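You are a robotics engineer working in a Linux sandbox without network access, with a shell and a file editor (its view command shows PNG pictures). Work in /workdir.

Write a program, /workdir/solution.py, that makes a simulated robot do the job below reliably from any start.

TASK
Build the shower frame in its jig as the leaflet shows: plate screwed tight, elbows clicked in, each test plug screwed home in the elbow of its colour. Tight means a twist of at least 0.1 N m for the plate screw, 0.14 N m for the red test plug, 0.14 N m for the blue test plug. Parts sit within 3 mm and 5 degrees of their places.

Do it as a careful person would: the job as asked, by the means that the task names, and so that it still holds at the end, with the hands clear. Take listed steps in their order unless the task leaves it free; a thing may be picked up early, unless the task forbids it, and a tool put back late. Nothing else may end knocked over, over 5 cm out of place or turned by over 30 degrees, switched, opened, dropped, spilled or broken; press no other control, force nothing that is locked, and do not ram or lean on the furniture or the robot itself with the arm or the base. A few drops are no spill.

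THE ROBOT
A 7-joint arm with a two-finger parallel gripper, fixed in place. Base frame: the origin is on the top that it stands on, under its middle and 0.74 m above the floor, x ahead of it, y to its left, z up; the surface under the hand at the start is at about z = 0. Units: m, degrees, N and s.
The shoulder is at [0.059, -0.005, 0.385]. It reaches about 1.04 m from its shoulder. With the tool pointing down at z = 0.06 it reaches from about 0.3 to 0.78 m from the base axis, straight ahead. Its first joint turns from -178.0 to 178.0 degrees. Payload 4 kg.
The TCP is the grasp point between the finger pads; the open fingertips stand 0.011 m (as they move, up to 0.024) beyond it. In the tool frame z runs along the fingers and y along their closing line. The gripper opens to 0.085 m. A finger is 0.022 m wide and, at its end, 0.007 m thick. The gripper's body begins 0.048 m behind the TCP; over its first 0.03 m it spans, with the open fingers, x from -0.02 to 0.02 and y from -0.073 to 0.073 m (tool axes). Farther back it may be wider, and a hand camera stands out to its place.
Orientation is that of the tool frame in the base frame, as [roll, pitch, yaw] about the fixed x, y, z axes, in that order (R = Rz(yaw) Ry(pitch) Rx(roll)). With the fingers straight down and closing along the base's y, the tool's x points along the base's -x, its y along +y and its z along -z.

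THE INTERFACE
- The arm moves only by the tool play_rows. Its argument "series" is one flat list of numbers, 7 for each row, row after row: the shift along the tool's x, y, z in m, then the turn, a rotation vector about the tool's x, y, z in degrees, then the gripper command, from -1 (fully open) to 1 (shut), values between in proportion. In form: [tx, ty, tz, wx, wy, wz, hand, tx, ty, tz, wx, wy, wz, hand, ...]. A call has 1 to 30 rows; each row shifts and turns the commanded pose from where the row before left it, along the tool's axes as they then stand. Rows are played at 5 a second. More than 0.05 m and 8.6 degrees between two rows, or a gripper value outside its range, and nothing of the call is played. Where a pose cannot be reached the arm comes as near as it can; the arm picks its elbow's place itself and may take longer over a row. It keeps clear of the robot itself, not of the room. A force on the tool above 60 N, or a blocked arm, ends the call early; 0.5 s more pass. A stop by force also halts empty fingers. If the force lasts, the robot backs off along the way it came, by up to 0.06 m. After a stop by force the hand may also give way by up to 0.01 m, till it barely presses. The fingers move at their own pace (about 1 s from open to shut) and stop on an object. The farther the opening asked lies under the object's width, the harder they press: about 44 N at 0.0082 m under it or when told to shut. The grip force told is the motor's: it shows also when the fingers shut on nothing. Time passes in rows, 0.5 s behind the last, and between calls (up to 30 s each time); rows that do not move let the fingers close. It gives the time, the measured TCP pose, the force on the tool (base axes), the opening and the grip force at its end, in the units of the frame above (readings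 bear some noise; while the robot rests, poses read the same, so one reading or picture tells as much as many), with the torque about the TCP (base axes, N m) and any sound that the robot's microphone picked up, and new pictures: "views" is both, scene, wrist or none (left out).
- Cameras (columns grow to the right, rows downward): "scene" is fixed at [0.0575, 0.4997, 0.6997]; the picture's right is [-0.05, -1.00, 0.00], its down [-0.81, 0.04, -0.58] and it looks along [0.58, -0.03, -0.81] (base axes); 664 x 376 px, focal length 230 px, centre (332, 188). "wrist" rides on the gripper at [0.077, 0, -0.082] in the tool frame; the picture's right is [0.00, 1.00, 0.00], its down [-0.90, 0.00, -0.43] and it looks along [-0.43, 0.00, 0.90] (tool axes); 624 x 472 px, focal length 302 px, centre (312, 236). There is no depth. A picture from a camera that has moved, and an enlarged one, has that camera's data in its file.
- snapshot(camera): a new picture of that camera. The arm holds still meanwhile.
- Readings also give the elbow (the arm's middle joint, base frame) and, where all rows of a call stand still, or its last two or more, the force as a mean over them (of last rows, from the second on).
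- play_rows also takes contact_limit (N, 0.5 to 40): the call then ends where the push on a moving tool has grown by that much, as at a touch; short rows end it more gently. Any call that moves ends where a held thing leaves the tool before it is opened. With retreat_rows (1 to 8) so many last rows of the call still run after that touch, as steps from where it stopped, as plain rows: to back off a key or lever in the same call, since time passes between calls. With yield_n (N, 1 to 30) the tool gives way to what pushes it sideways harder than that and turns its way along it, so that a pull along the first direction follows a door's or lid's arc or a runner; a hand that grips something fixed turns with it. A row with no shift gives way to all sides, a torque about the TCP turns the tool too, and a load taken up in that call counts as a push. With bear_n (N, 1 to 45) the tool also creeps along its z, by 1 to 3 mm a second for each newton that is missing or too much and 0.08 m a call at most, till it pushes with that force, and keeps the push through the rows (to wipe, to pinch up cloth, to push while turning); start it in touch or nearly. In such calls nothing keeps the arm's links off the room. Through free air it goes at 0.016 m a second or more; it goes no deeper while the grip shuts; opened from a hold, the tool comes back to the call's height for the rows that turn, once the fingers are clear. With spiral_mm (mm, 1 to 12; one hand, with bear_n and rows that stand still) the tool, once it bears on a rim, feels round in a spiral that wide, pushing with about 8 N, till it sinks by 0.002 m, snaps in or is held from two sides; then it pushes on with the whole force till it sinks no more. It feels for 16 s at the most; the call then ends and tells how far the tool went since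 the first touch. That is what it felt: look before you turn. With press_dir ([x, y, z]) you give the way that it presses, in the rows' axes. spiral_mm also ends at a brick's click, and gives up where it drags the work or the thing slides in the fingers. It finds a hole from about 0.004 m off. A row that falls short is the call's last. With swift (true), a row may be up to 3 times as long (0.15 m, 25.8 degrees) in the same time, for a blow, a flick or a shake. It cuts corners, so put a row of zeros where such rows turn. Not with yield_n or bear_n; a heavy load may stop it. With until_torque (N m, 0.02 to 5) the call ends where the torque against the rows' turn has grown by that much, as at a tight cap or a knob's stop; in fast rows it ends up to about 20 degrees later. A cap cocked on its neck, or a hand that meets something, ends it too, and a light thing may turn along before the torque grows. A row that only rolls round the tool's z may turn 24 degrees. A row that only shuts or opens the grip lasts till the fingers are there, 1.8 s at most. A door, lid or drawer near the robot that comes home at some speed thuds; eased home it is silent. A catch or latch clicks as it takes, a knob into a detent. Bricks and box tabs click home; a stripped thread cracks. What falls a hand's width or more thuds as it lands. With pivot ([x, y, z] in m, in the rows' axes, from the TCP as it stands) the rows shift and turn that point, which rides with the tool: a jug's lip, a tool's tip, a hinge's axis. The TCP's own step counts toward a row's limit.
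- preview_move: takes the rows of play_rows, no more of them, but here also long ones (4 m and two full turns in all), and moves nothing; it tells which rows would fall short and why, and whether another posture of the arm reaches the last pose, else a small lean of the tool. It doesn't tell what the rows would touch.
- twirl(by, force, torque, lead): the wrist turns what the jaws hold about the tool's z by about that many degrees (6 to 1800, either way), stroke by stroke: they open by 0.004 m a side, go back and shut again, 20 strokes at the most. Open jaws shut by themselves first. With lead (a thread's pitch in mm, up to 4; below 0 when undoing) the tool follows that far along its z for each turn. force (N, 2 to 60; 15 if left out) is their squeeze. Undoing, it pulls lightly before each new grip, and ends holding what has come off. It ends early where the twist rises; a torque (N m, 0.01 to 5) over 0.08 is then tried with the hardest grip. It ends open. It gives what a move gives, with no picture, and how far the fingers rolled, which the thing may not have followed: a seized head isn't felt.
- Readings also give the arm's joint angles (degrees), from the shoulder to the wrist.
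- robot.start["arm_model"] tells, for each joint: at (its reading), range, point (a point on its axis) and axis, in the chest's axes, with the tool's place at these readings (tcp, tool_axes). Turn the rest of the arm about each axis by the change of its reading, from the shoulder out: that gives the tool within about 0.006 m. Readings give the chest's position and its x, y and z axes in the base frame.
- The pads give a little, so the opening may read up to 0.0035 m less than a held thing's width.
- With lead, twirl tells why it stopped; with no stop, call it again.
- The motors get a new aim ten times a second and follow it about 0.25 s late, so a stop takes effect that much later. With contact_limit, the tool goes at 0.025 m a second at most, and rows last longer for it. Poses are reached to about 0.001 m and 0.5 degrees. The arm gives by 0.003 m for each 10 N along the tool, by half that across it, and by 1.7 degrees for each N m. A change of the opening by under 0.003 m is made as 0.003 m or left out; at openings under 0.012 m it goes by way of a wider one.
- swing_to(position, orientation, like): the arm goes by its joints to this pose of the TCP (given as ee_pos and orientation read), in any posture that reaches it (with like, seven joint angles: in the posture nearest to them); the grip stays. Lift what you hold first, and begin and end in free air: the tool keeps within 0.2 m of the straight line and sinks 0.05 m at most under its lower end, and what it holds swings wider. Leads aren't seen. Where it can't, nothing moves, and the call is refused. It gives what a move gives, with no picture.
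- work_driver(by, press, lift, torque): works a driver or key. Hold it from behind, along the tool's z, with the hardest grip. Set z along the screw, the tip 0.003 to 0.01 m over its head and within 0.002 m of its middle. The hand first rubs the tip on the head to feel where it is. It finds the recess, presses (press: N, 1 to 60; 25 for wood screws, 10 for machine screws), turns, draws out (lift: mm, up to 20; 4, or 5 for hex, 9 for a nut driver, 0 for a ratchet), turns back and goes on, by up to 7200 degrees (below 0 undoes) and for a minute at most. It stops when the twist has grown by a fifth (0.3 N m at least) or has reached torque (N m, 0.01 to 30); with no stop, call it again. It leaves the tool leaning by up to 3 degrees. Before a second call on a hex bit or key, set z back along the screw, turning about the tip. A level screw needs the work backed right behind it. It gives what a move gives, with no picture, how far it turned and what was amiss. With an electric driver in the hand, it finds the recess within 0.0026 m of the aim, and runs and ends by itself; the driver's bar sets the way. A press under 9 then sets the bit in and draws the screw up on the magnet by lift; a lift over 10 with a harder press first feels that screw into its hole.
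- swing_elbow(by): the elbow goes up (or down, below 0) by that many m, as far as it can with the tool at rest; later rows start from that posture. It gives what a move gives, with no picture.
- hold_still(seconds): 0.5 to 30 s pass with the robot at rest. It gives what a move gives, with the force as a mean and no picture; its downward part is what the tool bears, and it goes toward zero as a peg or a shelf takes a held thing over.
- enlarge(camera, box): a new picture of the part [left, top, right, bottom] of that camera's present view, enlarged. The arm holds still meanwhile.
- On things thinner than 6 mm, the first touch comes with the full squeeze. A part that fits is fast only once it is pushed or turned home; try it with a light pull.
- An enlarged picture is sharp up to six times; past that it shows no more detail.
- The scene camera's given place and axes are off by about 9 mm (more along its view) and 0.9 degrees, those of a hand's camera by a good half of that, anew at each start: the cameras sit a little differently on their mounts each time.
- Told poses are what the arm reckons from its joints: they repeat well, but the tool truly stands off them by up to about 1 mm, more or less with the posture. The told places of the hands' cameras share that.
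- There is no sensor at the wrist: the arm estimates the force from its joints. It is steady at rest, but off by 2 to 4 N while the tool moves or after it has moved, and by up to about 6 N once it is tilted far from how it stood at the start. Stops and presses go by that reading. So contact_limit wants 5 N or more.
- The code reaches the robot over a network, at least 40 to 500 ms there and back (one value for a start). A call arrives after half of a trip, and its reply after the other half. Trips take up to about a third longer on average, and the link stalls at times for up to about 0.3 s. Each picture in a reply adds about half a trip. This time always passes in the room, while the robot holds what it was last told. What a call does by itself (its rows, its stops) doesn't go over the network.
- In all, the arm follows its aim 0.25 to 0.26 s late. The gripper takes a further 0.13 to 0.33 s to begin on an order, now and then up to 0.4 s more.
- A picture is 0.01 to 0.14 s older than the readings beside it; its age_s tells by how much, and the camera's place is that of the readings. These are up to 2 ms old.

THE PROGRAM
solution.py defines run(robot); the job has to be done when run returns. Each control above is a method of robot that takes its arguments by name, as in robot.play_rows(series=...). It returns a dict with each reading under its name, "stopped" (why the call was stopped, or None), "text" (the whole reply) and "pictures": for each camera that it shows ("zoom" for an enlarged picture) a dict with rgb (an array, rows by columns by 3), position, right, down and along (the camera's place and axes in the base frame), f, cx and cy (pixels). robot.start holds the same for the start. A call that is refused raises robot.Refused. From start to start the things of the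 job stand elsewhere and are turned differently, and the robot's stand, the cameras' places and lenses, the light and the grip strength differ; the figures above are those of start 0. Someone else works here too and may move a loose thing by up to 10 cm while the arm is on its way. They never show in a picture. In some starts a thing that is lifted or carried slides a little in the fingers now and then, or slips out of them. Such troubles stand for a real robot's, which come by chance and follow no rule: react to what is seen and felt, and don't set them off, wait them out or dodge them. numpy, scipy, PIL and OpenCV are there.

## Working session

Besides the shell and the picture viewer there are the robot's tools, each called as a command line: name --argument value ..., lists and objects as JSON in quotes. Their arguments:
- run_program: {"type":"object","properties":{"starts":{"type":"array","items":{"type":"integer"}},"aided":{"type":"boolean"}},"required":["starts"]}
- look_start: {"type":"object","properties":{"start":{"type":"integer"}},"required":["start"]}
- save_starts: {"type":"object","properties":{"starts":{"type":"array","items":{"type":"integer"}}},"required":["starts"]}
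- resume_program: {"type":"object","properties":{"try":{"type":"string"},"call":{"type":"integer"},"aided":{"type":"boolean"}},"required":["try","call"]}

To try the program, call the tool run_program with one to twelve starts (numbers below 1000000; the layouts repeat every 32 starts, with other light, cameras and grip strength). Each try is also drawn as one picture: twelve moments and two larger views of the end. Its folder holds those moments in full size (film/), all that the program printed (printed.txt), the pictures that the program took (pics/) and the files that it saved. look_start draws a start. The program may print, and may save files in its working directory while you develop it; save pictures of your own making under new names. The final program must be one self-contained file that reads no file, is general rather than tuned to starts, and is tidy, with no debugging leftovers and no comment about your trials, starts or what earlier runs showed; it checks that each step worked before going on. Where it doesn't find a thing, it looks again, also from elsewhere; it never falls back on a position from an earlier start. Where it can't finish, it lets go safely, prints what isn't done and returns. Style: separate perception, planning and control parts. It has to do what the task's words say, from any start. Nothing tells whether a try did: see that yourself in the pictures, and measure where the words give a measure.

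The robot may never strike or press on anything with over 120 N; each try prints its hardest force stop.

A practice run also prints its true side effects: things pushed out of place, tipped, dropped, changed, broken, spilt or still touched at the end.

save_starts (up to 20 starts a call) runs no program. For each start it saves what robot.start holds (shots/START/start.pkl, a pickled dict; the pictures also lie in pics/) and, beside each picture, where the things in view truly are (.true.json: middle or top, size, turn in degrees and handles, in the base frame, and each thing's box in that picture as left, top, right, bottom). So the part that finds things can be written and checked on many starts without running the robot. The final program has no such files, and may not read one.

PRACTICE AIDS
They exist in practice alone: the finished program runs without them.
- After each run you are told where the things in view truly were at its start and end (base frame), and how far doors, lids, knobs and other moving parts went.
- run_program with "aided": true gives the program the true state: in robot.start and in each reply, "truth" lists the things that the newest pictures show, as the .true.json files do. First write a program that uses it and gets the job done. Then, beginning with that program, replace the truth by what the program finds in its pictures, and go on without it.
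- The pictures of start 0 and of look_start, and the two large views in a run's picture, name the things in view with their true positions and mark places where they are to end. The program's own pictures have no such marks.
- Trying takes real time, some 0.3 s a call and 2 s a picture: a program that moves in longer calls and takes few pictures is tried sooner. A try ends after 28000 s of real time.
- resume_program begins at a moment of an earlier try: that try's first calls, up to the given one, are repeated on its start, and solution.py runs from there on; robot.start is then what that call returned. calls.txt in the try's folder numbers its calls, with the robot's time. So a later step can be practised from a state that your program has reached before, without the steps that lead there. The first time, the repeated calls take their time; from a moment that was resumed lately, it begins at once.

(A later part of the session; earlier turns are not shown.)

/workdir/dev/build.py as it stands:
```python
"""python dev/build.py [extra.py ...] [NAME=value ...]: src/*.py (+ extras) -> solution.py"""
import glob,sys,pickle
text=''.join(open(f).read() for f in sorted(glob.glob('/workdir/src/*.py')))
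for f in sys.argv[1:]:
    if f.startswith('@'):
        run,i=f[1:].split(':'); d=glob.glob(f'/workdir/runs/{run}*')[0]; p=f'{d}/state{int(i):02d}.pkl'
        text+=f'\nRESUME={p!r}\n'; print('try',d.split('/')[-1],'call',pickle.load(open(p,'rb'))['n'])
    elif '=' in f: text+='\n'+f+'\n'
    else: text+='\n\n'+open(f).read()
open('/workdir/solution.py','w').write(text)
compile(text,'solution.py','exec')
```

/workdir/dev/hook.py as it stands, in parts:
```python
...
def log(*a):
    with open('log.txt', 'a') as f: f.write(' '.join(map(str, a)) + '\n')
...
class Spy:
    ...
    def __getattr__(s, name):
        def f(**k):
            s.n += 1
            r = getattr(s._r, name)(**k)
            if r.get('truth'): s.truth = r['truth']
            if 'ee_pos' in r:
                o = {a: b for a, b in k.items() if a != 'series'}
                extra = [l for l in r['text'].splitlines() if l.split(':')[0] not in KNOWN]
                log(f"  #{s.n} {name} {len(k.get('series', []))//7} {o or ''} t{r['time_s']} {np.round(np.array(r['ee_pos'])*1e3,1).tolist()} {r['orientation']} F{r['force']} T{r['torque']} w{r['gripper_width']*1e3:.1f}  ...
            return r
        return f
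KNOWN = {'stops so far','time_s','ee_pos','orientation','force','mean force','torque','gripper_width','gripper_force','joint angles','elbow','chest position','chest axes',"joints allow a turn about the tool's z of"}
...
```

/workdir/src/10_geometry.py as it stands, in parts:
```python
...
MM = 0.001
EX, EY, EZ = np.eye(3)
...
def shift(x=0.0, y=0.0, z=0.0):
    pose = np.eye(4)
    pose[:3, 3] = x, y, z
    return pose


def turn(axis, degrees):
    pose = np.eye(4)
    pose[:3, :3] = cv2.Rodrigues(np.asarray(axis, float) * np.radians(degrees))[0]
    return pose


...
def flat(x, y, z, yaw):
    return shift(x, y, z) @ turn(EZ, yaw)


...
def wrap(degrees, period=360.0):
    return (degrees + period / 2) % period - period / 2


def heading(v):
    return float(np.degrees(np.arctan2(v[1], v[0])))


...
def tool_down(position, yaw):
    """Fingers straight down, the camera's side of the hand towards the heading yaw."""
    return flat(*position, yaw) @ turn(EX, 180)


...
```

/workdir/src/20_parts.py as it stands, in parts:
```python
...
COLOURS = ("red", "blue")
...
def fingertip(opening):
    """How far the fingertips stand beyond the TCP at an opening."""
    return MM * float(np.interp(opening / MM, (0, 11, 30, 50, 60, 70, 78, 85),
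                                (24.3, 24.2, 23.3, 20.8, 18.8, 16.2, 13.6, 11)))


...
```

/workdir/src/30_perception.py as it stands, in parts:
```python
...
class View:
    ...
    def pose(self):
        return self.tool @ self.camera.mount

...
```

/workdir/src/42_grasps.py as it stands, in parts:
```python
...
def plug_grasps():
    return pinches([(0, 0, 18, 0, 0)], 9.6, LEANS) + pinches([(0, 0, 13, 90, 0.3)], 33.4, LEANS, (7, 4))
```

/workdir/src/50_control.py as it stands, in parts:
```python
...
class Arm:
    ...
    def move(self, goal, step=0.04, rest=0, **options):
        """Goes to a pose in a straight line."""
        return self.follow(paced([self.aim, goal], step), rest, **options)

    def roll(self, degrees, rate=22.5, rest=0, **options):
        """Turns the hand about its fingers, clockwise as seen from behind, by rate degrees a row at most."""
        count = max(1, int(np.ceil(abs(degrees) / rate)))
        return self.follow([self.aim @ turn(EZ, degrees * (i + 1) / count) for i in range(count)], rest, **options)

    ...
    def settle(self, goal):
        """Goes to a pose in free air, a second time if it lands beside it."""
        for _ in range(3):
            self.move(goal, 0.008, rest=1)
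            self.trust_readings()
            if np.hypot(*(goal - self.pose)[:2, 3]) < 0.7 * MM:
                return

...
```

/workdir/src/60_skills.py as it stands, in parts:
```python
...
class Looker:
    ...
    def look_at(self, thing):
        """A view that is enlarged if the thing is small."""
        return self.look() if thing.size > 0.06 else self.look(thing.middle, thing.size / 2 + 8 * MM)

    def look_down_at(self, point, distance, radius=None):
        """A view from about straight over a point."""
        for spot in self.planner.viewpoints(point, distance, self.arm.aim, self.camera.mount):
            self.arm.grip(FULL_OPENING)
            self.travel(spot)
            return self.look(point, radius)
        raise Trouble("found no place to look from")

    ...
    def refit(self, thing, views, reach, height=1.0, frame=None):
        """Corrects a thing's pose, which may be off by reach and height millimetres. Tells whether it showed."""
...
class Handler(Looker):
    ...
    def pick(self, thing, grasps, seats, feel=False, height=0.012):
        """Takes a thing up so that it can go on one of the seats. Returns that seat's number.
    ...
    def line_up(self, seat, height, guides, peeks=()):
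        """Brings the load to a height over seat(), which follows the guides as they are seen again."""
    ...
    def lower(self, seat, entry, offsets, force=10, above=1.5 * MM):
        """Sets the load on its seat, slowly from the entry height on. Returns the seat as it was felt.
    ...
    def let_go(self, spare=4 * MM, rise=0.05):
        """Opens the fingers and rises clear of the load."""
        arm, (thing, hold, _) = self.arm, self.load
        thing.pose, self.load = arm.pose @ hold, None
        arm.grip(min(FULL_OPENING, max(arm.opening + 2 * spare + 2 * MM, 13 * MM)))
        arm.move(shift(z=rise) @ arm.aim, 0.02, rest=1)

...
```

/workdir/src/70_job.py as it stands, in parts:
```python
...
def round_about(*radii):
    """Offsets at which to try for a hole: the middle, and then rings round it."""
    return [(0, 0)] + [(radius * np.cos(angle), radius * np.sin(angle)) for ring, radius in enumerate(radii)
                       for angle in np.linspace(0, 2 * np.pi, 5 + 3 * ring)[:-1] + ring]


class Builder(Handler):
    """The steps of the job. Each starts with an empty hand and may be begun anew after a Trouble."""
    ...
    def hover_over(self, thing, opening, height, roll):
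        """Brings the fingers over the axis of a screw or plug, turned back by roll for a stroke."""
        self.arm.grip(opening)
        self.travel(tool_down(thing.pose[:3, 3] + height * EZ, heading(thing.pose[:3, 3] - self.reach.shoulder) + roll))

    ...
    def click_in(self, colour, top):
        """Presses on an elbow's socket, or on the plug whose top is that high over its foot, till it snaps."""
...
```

View /workdir/runs/030_start0/film.png

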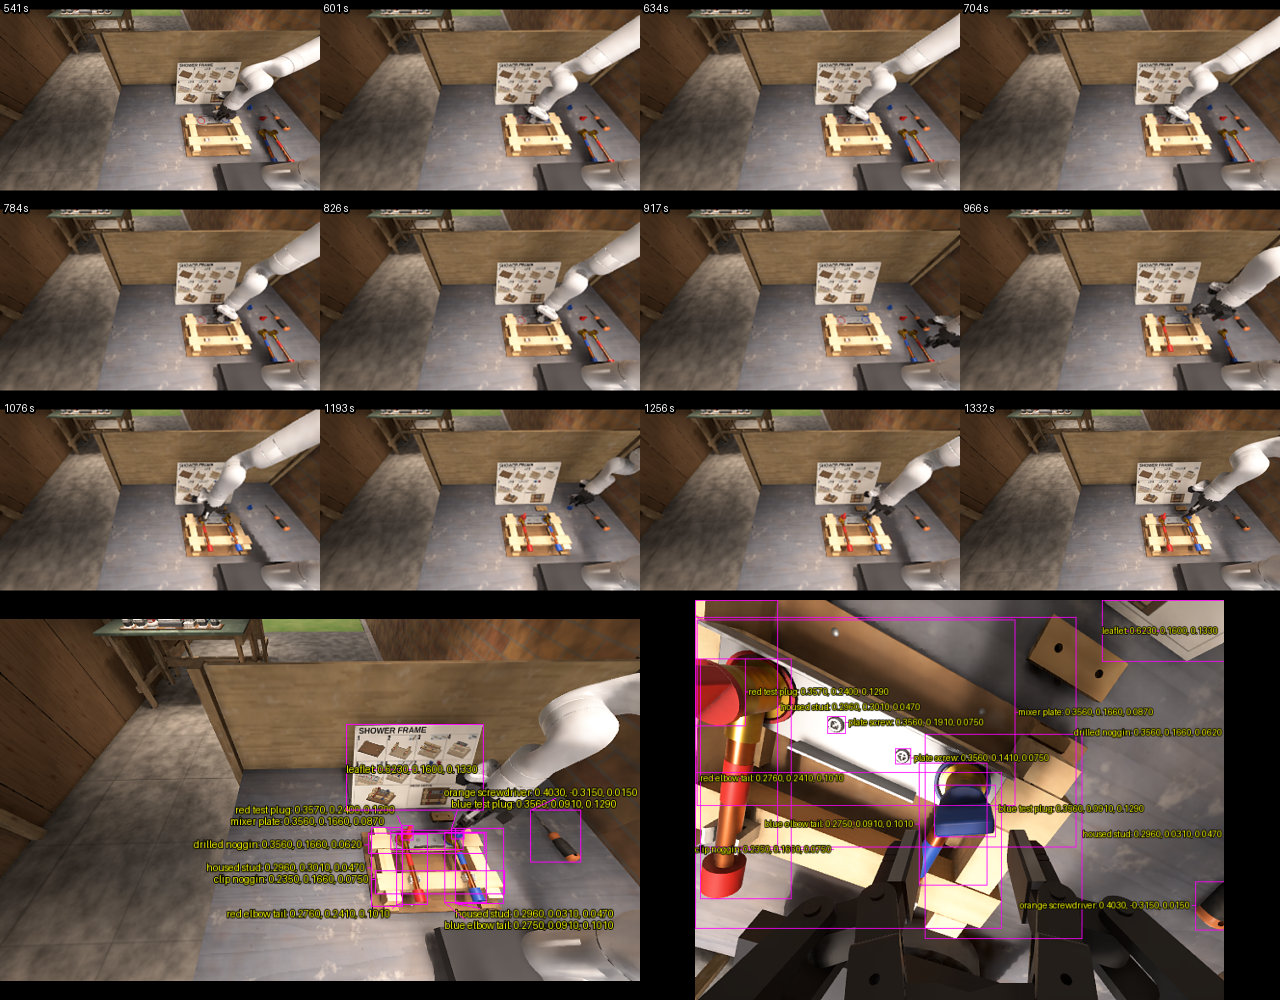

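```bash
cd /workdir && dev/L 030 c386 c422 | cut -c1-170; grep -n "truth" runs/030*/log.txt | sed 's/.*truth//' | tr ';' '\n' | grep -i "elbow" 
```

```text
  #386 p 1  t692.9 [355.4,191.0,105.5] [-180.0,0.2,7.9] F[0.6,-1.3,0.1] w15.2 g0
  #387 p 7  t695.3 [355.9,190.6,106.2] [-179.8,-0.1,142.9] F[1.7,-0.6,-0.8] w15.2 g0
 fit14 refit first plate screw s0.78 n216 (355.3 190.9 81.3 y-90.14 t0.0) d[ 0.21  0.04 -0.05][0. 0. 0.]
  same False
  #389 p 4  t696.8 [355.9,190.7,106.3] [-179.8,-0.1,142.7] F[1.8,-0.7,-1.0] w15.2 g0
  #390 p 1  t698.1 [355.9,190.7,106.3] [-179.8,-0.1,142.8] F[1.6,-0.6,-0.7] w10.4 g44
  #391 p 9  t700.5 [356.0,190.8,105.7] [-179.9,0.2,7.9] F[3.1,-1.9,-0.7] w10.8 g44
  #392 p 1  t701.5 [355.9,190.8,105.7] [-179.9,0.2,7.9] F[1.3,-1.4,-0.1] w15.2 g0
  #393 p 8  t703.8 [355.6,190.9,105.7] [179.9,-0.3,142.8] F[-0.5,-1.5,-0.2] w15.2 g0
 fit15 refit first plate screw s0.78 n216 (355.5 190.9 81.1 y-90.14 t0.0) d[ 0.04  0.14 -0.15][0. 0. 0.]
  same True
  #395 p 4  t705.3 [355.5,191.0,105.8] [179.9,-0.3,142.7] F[-0.4,-1.5,-0.1] w15.2 g0
  #396 p 1  t706.7 [355.4,190.9,105.8] [179.9,-0.3,142.8] F[-0.7,-1.9,0.0] w10.4 g44
  #397 p 9  t709.0 [355.8,190.8,105.5] [180.0,-0.1,7.7] F[2.7,-3.0,0.1] w10.8 g43
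  #398 p 1  t710.5 [355.9,190.9,105.5] [180.0,-0.1,7.7] F[1.0,-2.0,-0.1] w15.2 g0
  #399 p 8  t712.8 [355.4,190.5,106.3] [179.9,0.0,142.9] F[-0.1,-1.1,0.1] w15.2 g0
 fit16 refit first plate screw s0.78 n216 (355.4 190.9 81.0 y-90.14 t0.0) d[-0.03 -0.04 -0.19][0. 0. 0.]
  same True
  #401 p 4  t714.4 [355.3,190.5,106.4] [179.9,0.0,142.8] F[0.0,-1.1,0.1] w15.2 g0
  #402 p 1  t715.7 [355.4,190.7,106.4] [179.8,0.0,142.9] F[0.3,-0.6,0.0] w10.4 g44
  #403 p 8  t717.9 [355.3,190.8,106.3] [179.9,-0.1,118.9] F[1.3,-0.9,-0.1] w10.4 g44
  #404 p 1  t719.1 [355.2,190.8,106.2] [179.9,-0.1,118.9] F[1.0,-1.1,-0.1] w15.2 g0
  #405 p 3  t720.2 [355.4,190.8,105.3] [179.8,-0.1,143.0] F[0.9,-1.4,-0.3] w15.2 g0
  #406 p 4  t721.6 [355.4,190.9,105.3] [179.8,-0.1,142.9] F[0.8,-1.3,-0.3] w15.2 g0
  #407 p 1  t723.0 [355.4,190.8,105.3] [179.8,-0.1,143.1] F[1.1,-1.3,-0.3] w10.4 g44
  #408 p 5 {'until_torque': 0.1} t724.2 [355.4,190.8,105.3] [179.8,-0.1,135.3] F[0.5,-0.7,0.4] w10.4 g43 stopped in row 3: the torque grew by the amount asked; the comman
  #409 p 1  t725.4 [355.4,190.8,105.3] [179.8,-0.1,135.3] F[0.7,-0.6,0.5] w14.4 g0
  #410 p 2  t726.3 [355.3,190.9,105.4] [179.8,-0.1,142.8] F[0.4,-2.1,0.4] w14.4 g0
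  #411 p 4  t727.7 [355.4,191.0,105.4] [179.8,-0.1,142.8] F[0.4,-2.0,0.4] w14.4 g0
  #412 p 1  t729.1 [355.3,191.0,106.9] [179.8,-0.1,142.8] F[0.2,-1.8,0.5] w10.4 g44
  #413 p 8  t730.1 [354.9,191.2,110.0] [179.7,0.0,139.7] F[0.7,-1.2,0.6] w0.0 g35 stopped in row 3: the force on the tool passed its limit at 60 N (the readings are from 
  #414 p 5  t731.7 [355.2,190.8,114.3] [179.7,0.0,139.7] F[-0.1,-1.9,0.0] w0.0 g36
  #415 p 1  t733.1 [355.2,190.8,114.3] [179.7,0.0,139.7] F[-0.1,-1.8,0.0] w14.8 g0
  #416 p 2  t734.0 [355.1,191.0,114.3] [179.7,0.1,142.5] F[0.1,-1.8,-0.4] w14.8 g0
  #417 p 8  t736.2 [356.0,190.4,105.9] [-179.6,0.0,142.6] F[0.9,-3.1,0.1] w14.8 g0
  #418 p 1  t737.6 [356.0,190.4,106.0] [-179.6,0.0,142.7] F[1.2,-3.1,0.2] w10.4 g44
  #419 p 5 {'until_torque': 0.1} t738.6 [356.1,190.2,106.0] [-179.6,0.0,138.8] F[0.7,-0.7,-0.6] w10.4 g44 stopped in row 3: the torque grew by the amount asked; the comma
  #420 p 1  t739.8 [356.1,190.2,106.0] [-179.6,0.0,138.9] F[0.6,-1.0,-0.3] w14.4 g0
  #421 p 2  t740.7 [356.1,190.5,106.1] [-179.6,0.0,142.9] F[1.6,-1.4,-0.7] w14.4 g0
 red elbow tail [0.206, -0.218, 0.02] -88.0 t0
 blue elbow tail [0.214, -0.143, 0.02] -99.0 t0
 red elbow tail [0.206, -0.218, 0.02] -88.0 t0
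 blue elbow tail [0.214, -0.143, 0.02] -99.0 t0
 red elbow tail [0.206, -0.218, 0.02] -88.0 t0
 blue elbow tail [0.214, -0.143, 0.02] -99.0 t0
 red elbow tail [0.274, 0.24, 0.101] -90.0 t0
 blue elbow tail [0.214, -0.143, 0.02] -99.0 t0
 red elbow tail [0.274, 0.24, 0.101] -90.0 t0
 blue elbow tail [0.274, 0.091, 0.101] -90.0 t0
 red elbow tail [0.275, 0.24, 0.101] -90.0 t0
 blue elbow tail [0.274, 0.091, 0.101] -90.0 t0
 red elbow tail [0.275, 0.24, 0.101] -90.0 t0
 blue elbow tail [0.275, 0.091, 0.101] -90.0 t0
 red elbow tail [0.275, 0.241, 0.101] -90.0 t0
 blue elbow tail [0.275, 0.091, 0.101] -90.0 t0
 red elbow tail [0.276, 0.241, 0.101] -90.0 t0
 blue elbow tail [0.275, 0.091, 0.101] -90.0 t0
```

```bash
cd /workdir && dev/L 030 c595 c693 | cut -c1-175 | sed 's/stopped in row/stop/' | grep -v "p [1-4]  t" | head -80; cat > dev/e14.py <<'E'
def steps(self):
    sc = self.scene
    def press(c):
        self.refit(sc.plugs[c], [self.look_down_at(sc.plugs[c].middle, 0.17, 0.03)], 2, 2)
        log('press', self.click_in(c, sc.plugs[c].pose[2,3] + 37*MM - sc.elbows[c].pose[2,3]), self.arm.heard)
    return [('x', None)] * 20 + [(c, lambda c=c: press(c)) for c in COLOURS]
Builder.steps = steps
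E
python dev/build.py dev/hook.py dev/e14.py @030_start0:20
```

```text
try 030_start0 call 793
```

```bash
cd /workdir && dev/L 030 16 18 | cut -c1-185 | sed 's/stopped in row/stop/' | grep -v "p [1-4]  t.*g0$" | tail -n +12 | head -80
```

```text
 fit52 weigh_up red test plug s0.77 n149 (389.8 -211.3 11.8 y87.55 t1.3) d[-0.26 -0.01  1.12][ 0.1  -0.68  0.21]
  #596 p 29  t1036.8 [355.1,241.7,174.3] [179.8,-1.4,-30.2] F[0.3,-1.2,0.0] w10.1 g44
 fit53 weigh_up red test plug s0.70 n149 (355.7 241.1 134.1 y149.95 t0.5) d[-0.03  0.15  0.02][ 0.36 -0.15  0.11]
 fit54 weigh_up red test plug s0.78 n150 (356.0 240.9 134.0 y149.95 t1.5) d[-0.35  0.01 -0.1 ][ 0.04  1.35 -0.02]
  #598 p 5  t1038.5 [355.3,240.5,165.9] [-179.5,-0.3,-30.2] F[0.9,-0.3,-0.4] w10.1 g44
  #599 p 9 {cl6} t1041.0 [355.9,240.3,155.5] [-179.7,-0.1,-30.1] F[1.2,0.1,1.2] w10.1 g44 heard: pop stop 9: contact
  #600 p 1  t1042.1 [355.9,240.3,155.4] [-179.7,-0.1,-30.1] F[1.2,0.2,0.6] w19.6 g0 heard: snap
  #601 p 6  t1043.9 [355.6,241.2,205.9] [-179.7,-0.1,-30.1] F[0.3,-1.0,0.2] w19.6 g0
 fit55 refit red test plug s0.85 n238 (356.0 240.6 114.1 y150.12 t0.1) d[ 0.38 -0.27 -1.08][-0.    0.    0.07]
  truth housed stud [0.295,0.301,0.047] 0.0 t0; housed stud [0.295,0.031,0.047] -180.0 t0; drilled noggin [0.355,0.166,0.062] 90.0 t0; clip noggin [0.235,0.165,0.075] -90.0 t0; mixer pl
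=== 17 red test plug tight (call 602,cpu 8)
  #604 p 16  t1049.2 [356.1,240.7,184.0] [179.9,0.0,59.9] F[0.3,-0.9,0.4] w42.8 g0
 fit56 refit red test plug s0.74 n215 (355.7 240.4 114.1 y149.94 t0.1) d[ 0.19  0.37 -0.06][ 0.   -0.   -0.18]
  #606 p 8  t1051.5 [355.7,240.5,148.0] [179.9,0.0,60.3] F[1.2,-1.8,-0.6] w42.8 g0
  #607 p 1  t1053.4 [355.8,240.5,148.2] [179.9,0.0,60.3] F[1.2,-1.8,-0.1] w34.0 g44
  #608 p 4  t1054.8 [355.8,240.5,148.2] [179.9,0.0,60.3] F[0.4,-2.4,4.4] w34.0 g44
  #609 p 12 {'until_torque': 0.4} t1057.7 [356.1,240.8,147.2] [180.0,0.1,-119.5] F[0.9,-1.9,5.4] w34.0 g44
  #611 p 9  t1062.1 [356.2,240.4,145.8] [-180.0,0.1,60.6] F[2.1,-0.8,-0.9] w43.1 g0
 fit57 refit red test plug s0.75 n214 (355.8 240.7 113.3 y-30.32 t0.1) d[-0.03  0.28  0.16][-0.    0.   -0.64]
  #615 p 1  t1066.8 [356.2,241.1,146.9] [180.0,0.1,60.3] F[0.9,-0.9,0.7] w34.0 g44
  #616 p 4  t1068.2 [356.3,241.2,146.8] [180.0,0.1,60.3] F[0.1,-1.6,5.4] w34.0 g44
  #617 p 12 {'until_torque': 0.4} t1071.2 [356.0,240.3,145.8] [-179.9,0.1,-119.9] F[0.2,-3.4,1.7] w34.0 g44
  #619 p 8  t1076.0 [356.6,241.5,144.4] [-179.9,0.2,59.5] F[0.5,0.1,-0.1] w43.1 g0
 fit58 refit red test plug s0.75 n215 (356.0 240.9 112.5 y149.33 t0.1) d[-0.08 -0.29  0.02][ 0.   -0.   -0.13]
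  #622 p 1  t1078.8 [355.7,240.8,146.6] [-180.0,0.2,59.3] F[0.7,-1.2,-0.2] w34.0 g44
  #623 p 4  t1080.2 [355.7,240.9,146.5] [-180.0,0.2,59.3] F[-0.6,-2.3,6.9] w34.0 g44
  #624 p 12 {'until_torque': 0.4} t1083.5 [356.2,240.8,145.9] [-180.0,0.3,-120.3] F[0.1,-2.0,5.8] w34.0 g44
  #626 p 9  t1088.0 [356.3,241.0,144.0] [179.9,-0.1,60.0] F[0.6,-0.9,0.0] w43.1 g0
 fit59 refit red test plug s0.75 n215 (356.2 240.8 111.6 y-29.94 t0.1) d[0.23 0.03 0.01][ 0.   -0.    0.49]
  #629 p 1  t1090.8 [356.0,240.8,146.3] [179.9,-0.1,59.6] F[1.6,-1.6,0.3] w34.0 g44
  #630 p 4  t1092.2 [356.0,240.8,146.2] [179.9,-0.1,59.6] F[0.2,-2.5,7.4] w34.0 g45
  #631 p 12 {'until_torque': 0.4} t1095.6 [356.1,240.8,145.8] [180.0,-0.1,-30.1] F[0.8,-2.8,4.6] w34.0 g44
  #633 p 9  t1100.0 [356.9,241.1,143.5] [179.7,0.1,150.6] F[1.3,-1.5,0.7] w43.1 g0
 fit60 refit red test plug s0.73 n215 (356.3 240.7 111.3 y-119.93 t0.1) d[0.03 0.08 0.14][-0.   -0.   -0.32]
  #636 p 1  t1102.9 [356.1,241.1,144.7] [179.9,-0.1,150.4] F[0.3,-0.4,0.5] w34.0 g44
  #637 p 4  t1104.3 [356.1,241.1,144.6] [179.9,0.0,150.4] F[-0.1,-1.3,5.3] w34.0 g44
  #638 p 12 {'until_torque': 0.4} t1107.2 [356.3,241.1,144.2] [-180.0,-0.2,60.6] F[0.8,-2.4,5.5] w34.0 g44
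 fit61 refit red test plug s0.75 n215 (355.9 240.9 110.6 y150.21 t0.1) d[ 0.43  0.03 -0.25][ 0.   -0.   -0.07]
  #643 p 1  t1112.5 [356.0,241.1,144.7] [179.9,-0.2,60.6] F[1.2,-1.6,0.8] w34.0 g44
  #644 p 4  t1113.8 [356.1,241.1,144.6] [179.9,-0.2,60.6] F[0.3,-2.4,5.6] w34.0 g44
  #645 p 12 {'until_torque': 0.4} t1116.8 [356.2,241.1,144.2] [-180.0,-0.1,-29.6] F[0.2,-1.6,5.2] w34.0 g43
  #647 p 8  t1121.4 [356.7,240.4,142.6] [179.9,-0.2,150.7] F[1.1,-0.6,0.0] w43.1 g0
 fit62 refit red test plug s0.75 n215 (356.2 241.0 110.2 y59.96 t0.1) d[ 0.27 -0.27  0.11][ 0.    0.   -0.36]
  #650 p 1  t1124.3 [356.3,241.0,144.1] [180.0,-0.2,150.4] F[0.3,-1.0,0.2] w34.0 g44
  #651 p 4  t1125.7 [356.3,241.0,144.1] [180.0,-0.2,150.4] F[-0.4,-1.9,4.9] w34.0 g44
  #652 p 12 {'until_torque': 0.4} t1128.6 [356.1,241.2,143.6] [179.8,0.1,60.3] F[-0.2,-2.3,5.4] w34.0 g43 heard: pop
  #653 p 1  t1130.4 [356.0,241.3,143.6] [179.8,0.0,60.3] F[0.7,-1.0,0.3] w43.1 g0 heard: snap
 fit63 refit red test plug s0.76 n215 (356.2 240.9 110.0 y-30.12 t0.1) d[ 0.06 -0.14  0.21][-0.    0.   -0.06]
  #657 p 1  t1134.1 [356.0,240.4,143.8] [-179.8,0.3,59.8] F[-0.1,-1.6,0.8] w34.0 g43
  #658 p 4  t1135.4 [356.1,240.4,143.8] [-179.8,0.2,59.8] F[-0.7,-2.4,5.4] w34.0 g43
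  #659 p 12 {'until_torque': 0.4} t1138.4 [356.1,241.4,143.4] [-179.8,0.1,-29.9] F[-0.7,-0.2,4.3] w34.0 g44 heard: pop
  #660 p 1  t1140.0 [356.1,241.5,143.4] [-179.9,0.1,-30.0] F[0.3,-1.1,-0.1] w43.1 g0 heard: snap
  #661 p 9  t1143.3 [356.5,240.9,141.1] [179.9,-0.3,150.3] F[0.7,-0.7,-0.2] w43.1 g0
 fit64 refit red test plug s0.74 n215 (357.2 240.7 109.4 y-119.99 t0.1) d[-0.29  0.93 -0.17][-0.   -0.   -0.03]
  #664 p 1  t1146.4 [357.0,241.0,143.7] [179.9,-0.2,150.0] F[0.8,-1.1,-0.2] w34.0 g44
  #665 p 4  t1147.8 [357.0,241.0,143.7] [179.9,-0.2,150.0] F[0.4,-1.7,4.3] w34.0 g43
  #666 p 12 {'until_torque': 0.4} t1150.8 [357.2,241.1,143.2] [179.9,-0.3,60.5] F[-0.4,-2.8,5.9] w34.0 g44 heard: pop
 fit65 refit red test plug s0.75 n215 (356.7 240.8 109.0 y150.86 t0.1) d[0.48 0.06 0.09][-0.   0.   0.4]
  #671 p 1  t1156.0 [356.9,241.0,142.7] [179.8,0.0,60.5] F[1.0,-1.5,0.6] w34.0 g44
  #672 p 4  t1157.3 [357.0,241.0,142.5] [179.8,0.0,60.5] F[0.3,-2.4,5.6] w34.0 g44
  #673 p 12 {'until_torque': 0.4} t1158.3 [357.2,241.2,142.6] [179.7,0.0,57.2] F[0.6,-0.2,1.2] w34.4 g44 stop 2: the torque grew by the amount asked; the commanded pose is now
 fit66 refit red test plug s0.73 n215 (356.7 240.3 109.0 y150.76 t0.1) d[-0.25  0.48  0.02][-0.    0.    3.16]
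  #678 p 1  t1163.7 [356.4,239.9,143.1] [180.0,0.1,57.6] F[0.2,-1.5,0.7] w34.4 g44
  #679 p 4  t1165.1 [356.4,240.0,143.0] [180.0,0.1,57.7] F[-0.3,-2.2,5.3] w34.4 g44
  #680 p 10 {'until_torque': 0.4} t1166.2 [356.3,239.8,143.0] [-180.0,0.1,54.0] F[1.2,-0.3,0.3] w34.8 g44 stop 3: the torque grew by the amount asked; the commanded pose is no
 fit67 refit red test plug s0.72 n215 (356.3 239.8 109.2 y148.54 t0.1) d[0.02 0.65 0.24][-0.    0.    1.38]
  #685 p 1  t1171.9 [356.4,239.9,143.2] [179.9,0.1,57.2] F[0.9,0.1,0.9] w34.4 g44
  #686 p 4  t1173.2 [356.4,240.0,143.1] [179.9,0.1,57.2] F[0.1,-1.1,8.0] w34.4 g44
  #687 p 10 {'until_torque': 0.4} t1174.2 [356.4,240.1,143.2] [179.9,0.1,55.8] F[2.2,-0.5,0.8] w34.4 g43 stop 2: the torque grew by the amount asked; the commanded pose is now
  #689 p 7  t1177.7 [356.2,240.4,183.2] [179.9,0.1,55.8] F[0.1,-1.1,-0.6] w43.5 g0
 fit68 refit red test plug s0.73 n215 (356.0 239.8 108.6 y148.92 t0.1) d[ 0.34  0.13 -0.62][-0.    0.    1.74]
  truth housed stud [0.296,0.301,0.047] 0.0 t0; housed stud [0.295,0.031,0.047] 180.0 t0; drilled noggin [0.356,0.166,0.062] 90.0 t0; clip noggin [0.235,0.166,0.075] -90.0 t0; mixer pla
```

resume_program --try "030_start0" --call 793 --aided true

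```text
start 0: the program ran to its end; ended at 1380 s after 25 calls; force stops 1, the hardest at 60 N; side effects: none; picture: runs/031_start0/film.png
truly, at the start (base frame, m): housed stud middle [0.274, 0.603, 0.032], turned -19.0 degrees; housed stud middle [0.362, -0.053, 0.032], turned -180.0 degrees; drilled noggin middle [0.423, 0.498, 0.016], turned 1.0 degrees; clip noggin middle [0.234, 0.396, 0.029], turned 174.0 degrees; mixer plate middle [0.467, 0.235, 0.01], turned -97.0 degrees; plate screw middle [0.569, -0.085, 0.004], turned -20.0 degrees; red elbow tail middle [0.206, -0.218, 0.02], turned -88.0 degrees; red test plug middle [0.39, -0.211, 0.019], turned -92.0 degrees; plate screw middle [0.429, -0.133, 0.004], turned -22.0 degrees; blue elbow tail middle [0.214, -0.143, 0.02], turned -99.0 degrees; blue test plug middle [0.475, -0.167, 0.019], turned -16.0 degrees; leaflet middle [0.623, 0.16, 0.133], turned -90.0 degrees
truly, at the end (base frame, m): housed stud middle [0.296, 0.301, 0.047], turned 0.0 degrees; housed stud middle [0.296, 0.031, 0.047], turned -180.0 degrees; drilled noggin middle [0.356, 0.166, 0.062], turned 90.0 degrees; clip noggin middle [0.236, 0.166, 0.075], turned -90.0 degrees; mixer plate middle [0.357, 0.166, 0.087], turned -90.0 degrees; plate screw middle [0.356, 0.141, 0.075], turned -83.0 degrees; red elbow tail middle [0.277, 0.242, 0.101], turned -90.0 degrees; red test plug middle [0.358, 0.241, 0.129], turned -31.0 degrees; plate screw middle [0.356, 0.191, 0.075], turned 50.0 degrees; blue elbow tail middle [0.276, 0.091, 0.101], turned -90.0 degrees; blue test plug middle [0.357, 0.091, 0.129], turned -59.0 degrees; leaflet middle [0.623, 0.16, 0.133], turned -90.0 degrees
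```

```bash
cd /workdir && dev/L 031 20 | cut -c1-185 | sed 's/stopped in row/stop/' | grep -v truth
```

```text
=== 20 red (call 793,cpu 1)
  #794 p 1  t1334.5 [356.3,90.7,179.5] [179.9,0.3,26.8] F[0.7,-1.6,-0.1] w85.1 g0
  #795 p 8  t1336.7 [337.7,222.0,202.3] [-179.9,0.1,38.3] F[0.8,-1.1,0.7] w85.1 g0
 fit1 refit red test plug s0.85 n232 (356.2 240.2 108.5 y149.42 t0.1) d[ 0.01 -0.41 -0.17][-0.   0.   0.5]
  #797 p 1  t1339.0 [337.6,221.9,202.2] [-179.9,0.1,38.3] F[0.7,-1.1,0.7] w0.0 g31
  #798 swing_elbow 0 {'by': 0.056837909430060396} t1341.1 [337.8,222.1,201.9] [-179.9,0.1,38.3] F[1.2,-0.6,0.0] w0.0 g32
  #799 p 7  t1343.1 [355.8,240.6,181.8] [-180.0,0.2,59.4] F[1.1,-1.0,0.2] w0.0 g31
  #800 p 11 {cl6} t1345.6 [355.8,240.3,170.8] [-180.0,0.2,59.4] F[0.6,-0.4,0.5] w0.0 g34 stop 10: contact
  #801 p 7 {'bear_n': 25} t1347.6 [356.5,241.1,170.5] [179.8,0.2,59.5] F[-3.3,-4.1,23.9] w0.0 g33
  #802 p 7 {'bear_n': 35} t1349.6 [356.7,241.5,170.4] [179.7,0.0,59.5] F[-3.6,-4.4,34.4] w0.0 g34
  #803 p 7 {'bear_n': 45} t1351.5 [357.1,241.9,170.3] [179.6,0.0,59.6] F[-5.2,-6.4,44.0] w0.0 g34
  #804 p 7 {'bear_n': 45} t1353.5 [357.2,242.1,170.3] [179.6,0.0,59.6] F[-5.2,-6.5,44.0] w0.0 g34
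  #805 p 7 {'bear_n': 2} t1355.5 [356.5,241.4,170.9] [179.9,0.0,59.4] F[1.6,0.0,2.1] w0.0 g34
  #806 p 7  t1357.4 [356.2,240.9,210.1] [180.0,0.2,59.4] F[2.1,-1.3,0.6] w0.0 g31
press False []
=== 21 blue (call 806,cpu 1)
  #807 p 1  t1359.4 [356.1,240.6,209.8] [-179.8,-0.2,59.4] F[1.4,-1.4,1.2] w85.1 g0
  #808 p 9  t1361.8 [339.3,68.7,204.4] [-179.8,0.1,47.4] F[0.6,-1.4,-0.2] w85.1 g0
 fit2 refit blue test plug s0.83 n221 (356.6 90.7 108.5 y120.74 t0.1) d[-0.2  -0.81 -0.36][-0.   -0.    0.08]
  #810 p 1  t1363.9 [339.3,68.9,204.2] [-179.7,0.1,47.4] F[0.5,-1.5,-0.2] w0.0 g35
  #811 p 7  t1365.9 [355.6,91.0,181.3] [-179.7,0.1,30.8] F[0.4,-1.1,-0.2] w0.0 g35
  #812 p 11 {cl6} t1368.4 [356.4,91.2,170.9] [-179.7,0.1,30.8] F[1.0,-1.8,0.1] w0.0 g35 stop 10: contact
  #813 p 7 {'bear_n': 25} t1370.4 [356.5,91.3,170.6] [-179.9,-0.1,30.8] F[-2.2,-3.6,26.1] w0.0 g34
  #814 p 7 {'bear_n': 35} t1372.3 [356.6,91.3,170.5] [180.0,-0.1,30.8] F[-3.6,-4.0,34.4] w0.0 g34
  #815 p 7 {'bear_n': 45} t1374.3 [356.7,91.3,170.4] [180.0,-0.2,30.9] F[-5.4,-4.8,44.8] w0.0 g34
  #816 p 7 {'bear_n': 45} t1376.2 [356.8,91.4,170.4] [180.0,-0.2,30.9] F[-5.2,-4.8,44.8] w0.0 g34
  #817 p 7 {'bear_n': 2} t1378.2 [356.6,91.3,170.8] [-179.8,-0.1,30.8] F[2.2,-2.4,2.4] w0.0 g35
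  #818 p 7  t1380.2 [356.3,92.3,210.9] [-179.7,0.0,30.8] F[1.1,-1.1,-0.3] w0.0 g35
press False []
```

```bash
cd /workdir && python - <<'E'
p='dev/hook.py'; s=open(p).read()
s=s.replace("            return r\n        return f","            elif 'heard' in r or 'heard' in r.get('text', ''): log(f'  #{s.n} {name} heard', r.get('heard'))\n            return r\n        return f")
open(p,'w').write(s)
E
cat > dev/e14.py <<'E'
def set_plug(self, colour):
    scene, plug, elbow = self.scene, self.scene.plugs[colour], self.scene.elbows[colour]
    self.refit(elbow, [self.look_down_at(elbow.pose[:3, 3] + 0.03 * EZ, 0.19)], 3, 0)
    seats = [flat(*elbow.pose[:2, 3], elbow.pose[2, 3] + 33 * MM, yaw) for yaw in range(0, 360, 30)]
    seat = seats[self.pick(plug, plug_grasps(), seats)]
    self.line_up(lambda: seat, 0.02, [])
    self.lower(shift(z=5.5*MM) @ seat, 0.006, round_about(1.2, 2.4), 6, 0.5 * MM)
    self.let_go()
    plug.pose = seat
    log(self.refit(plug, [self.look_at(plug)], 1.5, 3))
def spanner(self, colour, n):
    arm, plug, elbow = self.arm, self.scene.plugs[colour], self.scene.elbows[colour]
    out, opening = heading(plug.pose[:3, 3] - self.reach.shoulder), 13.5 * MM
    for k in range(n):
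        yaw = out + 80 + wrap(heading(plug.pose[:3, 0]) - out - 80, 180)
        self.hover_over(plug, opening, 0.07, yaw - out)
        self.refit(plug, [self.look_at(plug)], 1, 1.5)
        arm.settle(tool_down(plug.pose[:3, 3] + (0.04 + fingertip(opening)) * EZ, yaw))
        arm.move(tool_down(plug.pose[:3, 3] + (0.020 + fingertip(opening)) * EZ, yaw), 0.005, contact_limit=6)
        through = arm.roll(190, 15, until_torque=0.3)
        turned = (yaw - heading(arm.pose[:3, 0]) + 20) % 360 - 20 - 10
        arm.roll(-10)
        arm.move(shift(z=0.025) @ arm.aim, 0.01)
        plug.pose = plug.pose @ turn(EZ, -turned) @ shift(z=-turned / 360 * 1.8 * MM)
        if not through: break
def steps(self):
    return [('x', None)] * 16 + [('set', lambda: set_plug(self, 'red')), ('turn', lambda: spanner(self, 'red', 8))]
Builder.steps = steps
E
python dev/build.py dev/hook.py dev/e14.py @030_start0:16
```

```text
try 030_start0 call 582
```

resume_program --try "030_start0" --call 582 --aided true

```text
start 0: the program ran to its end; ended at 1127 s after 63 calls; force stops 1, the hardest at 60 N; side effects: none; picture: runs/032_start0/film.png
truly, at the start (base frame, m): housed stud middle [0.274, 0.603, 0.032], turned -19.0 degrees; housed stud middle [0.362, -0.053, 0.032], turned -180.0 degrees; drilled noggin middle [0.423, 0.498, 0.016], turned 1.0 degrees; clip noggin middle [0.234, 0.396, 0.029], turned 174.0 degrees; mixer plate middle [0.467, 0.235, 0.01], turned -97.0 degrees; plate screw middle [0.569, -0.085, 0.004], turned -20.0 degrees; red elbow tail middle [0.206, -0.218, 0.02], turned -88.0 degrees; red test plug middle [0.39, -0.211, 0.019], turned -92.0 degrees; plate screw middle [0.429, -0.133, 0.004], turned -22.0 degrees; blue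 elbow tail middle [0.214, -0.143, 0.02], turned -99.0 degrees; blue test plug middle [0.475, -0.167, 0.019], turned -16.0 degrees; leaflet middle [0.623, 0.16, 0.133], turned -90.0 degrees
truly, at the end (base frame, m): housed stud middle [0.295, 0.301, 0.047], turned 0.0 degrees; housed stud middle [0.295, 0.031, 0.047], turned -180.0 degrees; drilled noggin middle [0.355, 0.166, 0.062], turned 90.0 degrees; clip noggin middle [0.235, 0.165, 0.075], turned -90.0 degrees; mixer plate middle [0.356, 0.166, 0.088], turned -90.0 degrees; plate screw middle [0.355, 0.141, 0.075], turned -83.0 degrees; red elbow tail middle [0.275, 0.24, 0.101], turned -90.0 degrees; red test plug middle [0.356, 0.241, 0.129], turned -31.0 degrees; plate screw middle [0.355, 0.191, 0.075], turned 49.0 degrees; blue elbow tail middle [0.274, 0.091, 0.101], turned -90.0 degrees; blue test plug middle [0.475, -0.167, 0.019], turned -16.0 degrees; leaflet middle [0.623, 0.16, 0.133], turned -90.0 degrees
```

```bash
cd /workdir && dev/L 032 16 | cut -c1-175 | sed 's/stopped in row/stop/' | grep -v truth | tail -n +15 | grep "fit\|until\|heard\|cl6\|True\|False\|===\|Trace\|Error"
```

```text
 fit5 weigh_up red test plug s0.78 n147 (389.7 -211.3 11.6 y87.49 t1.1) d[-0.19 -0.01  0.85][-0.07 -0.52 -0.17]
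 fit6 weigh_up red test plug s0.69 n154 (356.3 240.7 133.5 y150.15 t0.3) d[-0.46  0.09 -0.84][ 0.16 -0.11  0.05]
 fit7 weigh_up red test plug s0.80 n153 (356.3 240.7 132.4 y150.18 t1.9) d[-0.09 -0.01 -1.08][-0.01  1.76  0.02]
  #599 p 7 {cl6} t1042.0 [355.4,241.1,160.7] [-179.7,0.5,-30.3] F[0.9,-0.8,0.8] w10.1 g44
 fit8 refit red test plug s0.84 n242 (355.3 240.9 114.2 y149.84 t0.0) d[ 0.19  0.34 -0.85][ 0.    0.   -0.16]
True
=== 17 turn (call 602,cpu 2)
 fit9 refit red test plug s0.82 n214 (355.5 240.8 114.0 y149.08 t0.0) d[-0.24 -0.07 -0.2 ][ 0.    0.   -0.76]
  #607 p 7 {cl6} t1055.5 [355.7,241.0,157.4] [-180.0,0.0,149.8] F[0.0,-1.1,-1.4] w13.7 g0
  #608 p 13 {'until_torque': 0.3} t1058.9 [355.5,240.8,158.4] [179.9,-0.3,-40.3] F[-0.2,-0.5,-1.2] w14.1 g0
 fit10 refit red test plug s0.80 n202 (355.8 240.7 113.3 y-30.78 t0.0) d[0.33 0.09 0.14][0.   0.   0.28]
  #614 p 6 {cl6} t1068.3 [355.8,240.8,157.7] [-179.9,0.2,149.0] F[0.3,-1.7,-0.7] w13.7 g0
  #615 p 13 {'until_torque': 0.3} t1071.5 [355.8,240.8,157.6] [179.8,0.0,-41.2] F[0.4,-0.9,0.0] w14.1 g1
 fit11 refit red test plug s0.80 n212 (356.0 240.4 112.2 y148.79 t0.0) d[-0.28  0.15 -0.15][ 0.    0.   -0.29]
  #621 p 6 {cl6} t1080.9 [355.9,240.6,156.2] [180.0,0.0,149.0] F[1.3,-1.4,0.3] w13.7 g0
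  #622 p 13 {'until_torque': 0.3} t1084.1 [355.8,240.6,156.1] [180.0,0.3,-40.8] F[1.1,-2.1,-0.3] w14.1 g1
 fit12 refit red test plug s0.81 n205 (355.9 240.6 111.3 y-31.10 t0.0) d[-0.21  0.14 -0.04][ 0.    0.   -0.01]
  #628 p 6 {cl6} t1093.5 [355.8,240.7,155.2] [-180.0,0.0,148.9] F[1.3,-1.2,-0.8] w13.7 g0
  #629 p 13 {'until_torque': 0.3} t1096.7 [355.7,240.8,154.7] [179.8,-0.1,-41.4] F[1.1,-1.3,-0.3] w14.1 g1
 fit13 refit red test plug s0.82 n207 (355.8 240.5 110.2 y148.61 t0.0) d[-0.02  0.15 -0.15][0.   0.   0.02]
  #635 p 6 {cl6} t1106.2 [356.0,240.5,154.2] [179.9,0.0,148.5] F[2.1,-1.2,1.1] w13.7 g0
  #636 p 13 {'until_torque': 0.3} t1109.3 [355.6,240.7,154.1] [-179.9,0.1,-41.4] F[0.9,-2.4,-0.4] w14.1 g0
 fit14 refit red test plug s0.81 n209 (355.9 240.4 109.5 y-31.48 t0.0) d[ 0.09 -0.04  0.18][ 0.   0.  -0.1]
  #642 p 7 {cl6} t1119.1 [355.8,239.9,153.5] [-179.8,0.2,148.6] F[1.5,-0.2,0.2] w13.7 g0
  #643 p 13 {'until_torque': 0.3} t1123.8 [356.0,240.5,153.2] [179.9,0.3,-40.5] F[1.0,-1.4,-0.6] w22.8 g1 stop 13: the torque grew by the amount asked; the commanded
```

```bash
cd /workdir && grep -n "#64[2-6]" runs/032*/log.txt | cut -c1-420
```

```text
66:  #642 play_rows 7 {'contact_limit': 6} t1119.1 [355.8, 239.9, 153.5] [-179.8, 0.2, 148.6] F[1.5, -0.2, 0.2] T[0.07, 0.27, 0.15] w13.7 g0 q[30, 34, -13, 118, 15, 30, 95] ez0.74
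67:  #643 play_rows 13 {'until_torque': 0.3} t1123.8 [356.0, 240.5, 153.2] [179.9, 0.3, -40.5] F[1.0, -1.4, -0.6] T[0.08, 0.16, 0.07] w22.8 g1 q[67, 38, 40, 119, -41, 38, -39] ez0.71 stopped in row 13: the torque grew by the amount asked; the commanded pose is now the measured one
68:  #644 play_rows 1  t1125.0 [356.3, 240.3, 153.0] [179.9, 0.3, -31.0] F[1.8, -1.0, 0.5] T[0.16, 0.4, -0.02] w13.7 g0 q[65, 37, 37, 119, -38, 37, -32] ez0.72
69:  #645 play_rows 5  t1126.6 [355.7, 240.8, 178.1] [179.9, 0.3, -31.0] F[1.0, -0.6, -1.2] T[0.17, 0.19, -0.25] w13.7 g0 q[67, 34, 40, 118, -35, 40, -36] ez0.73
```

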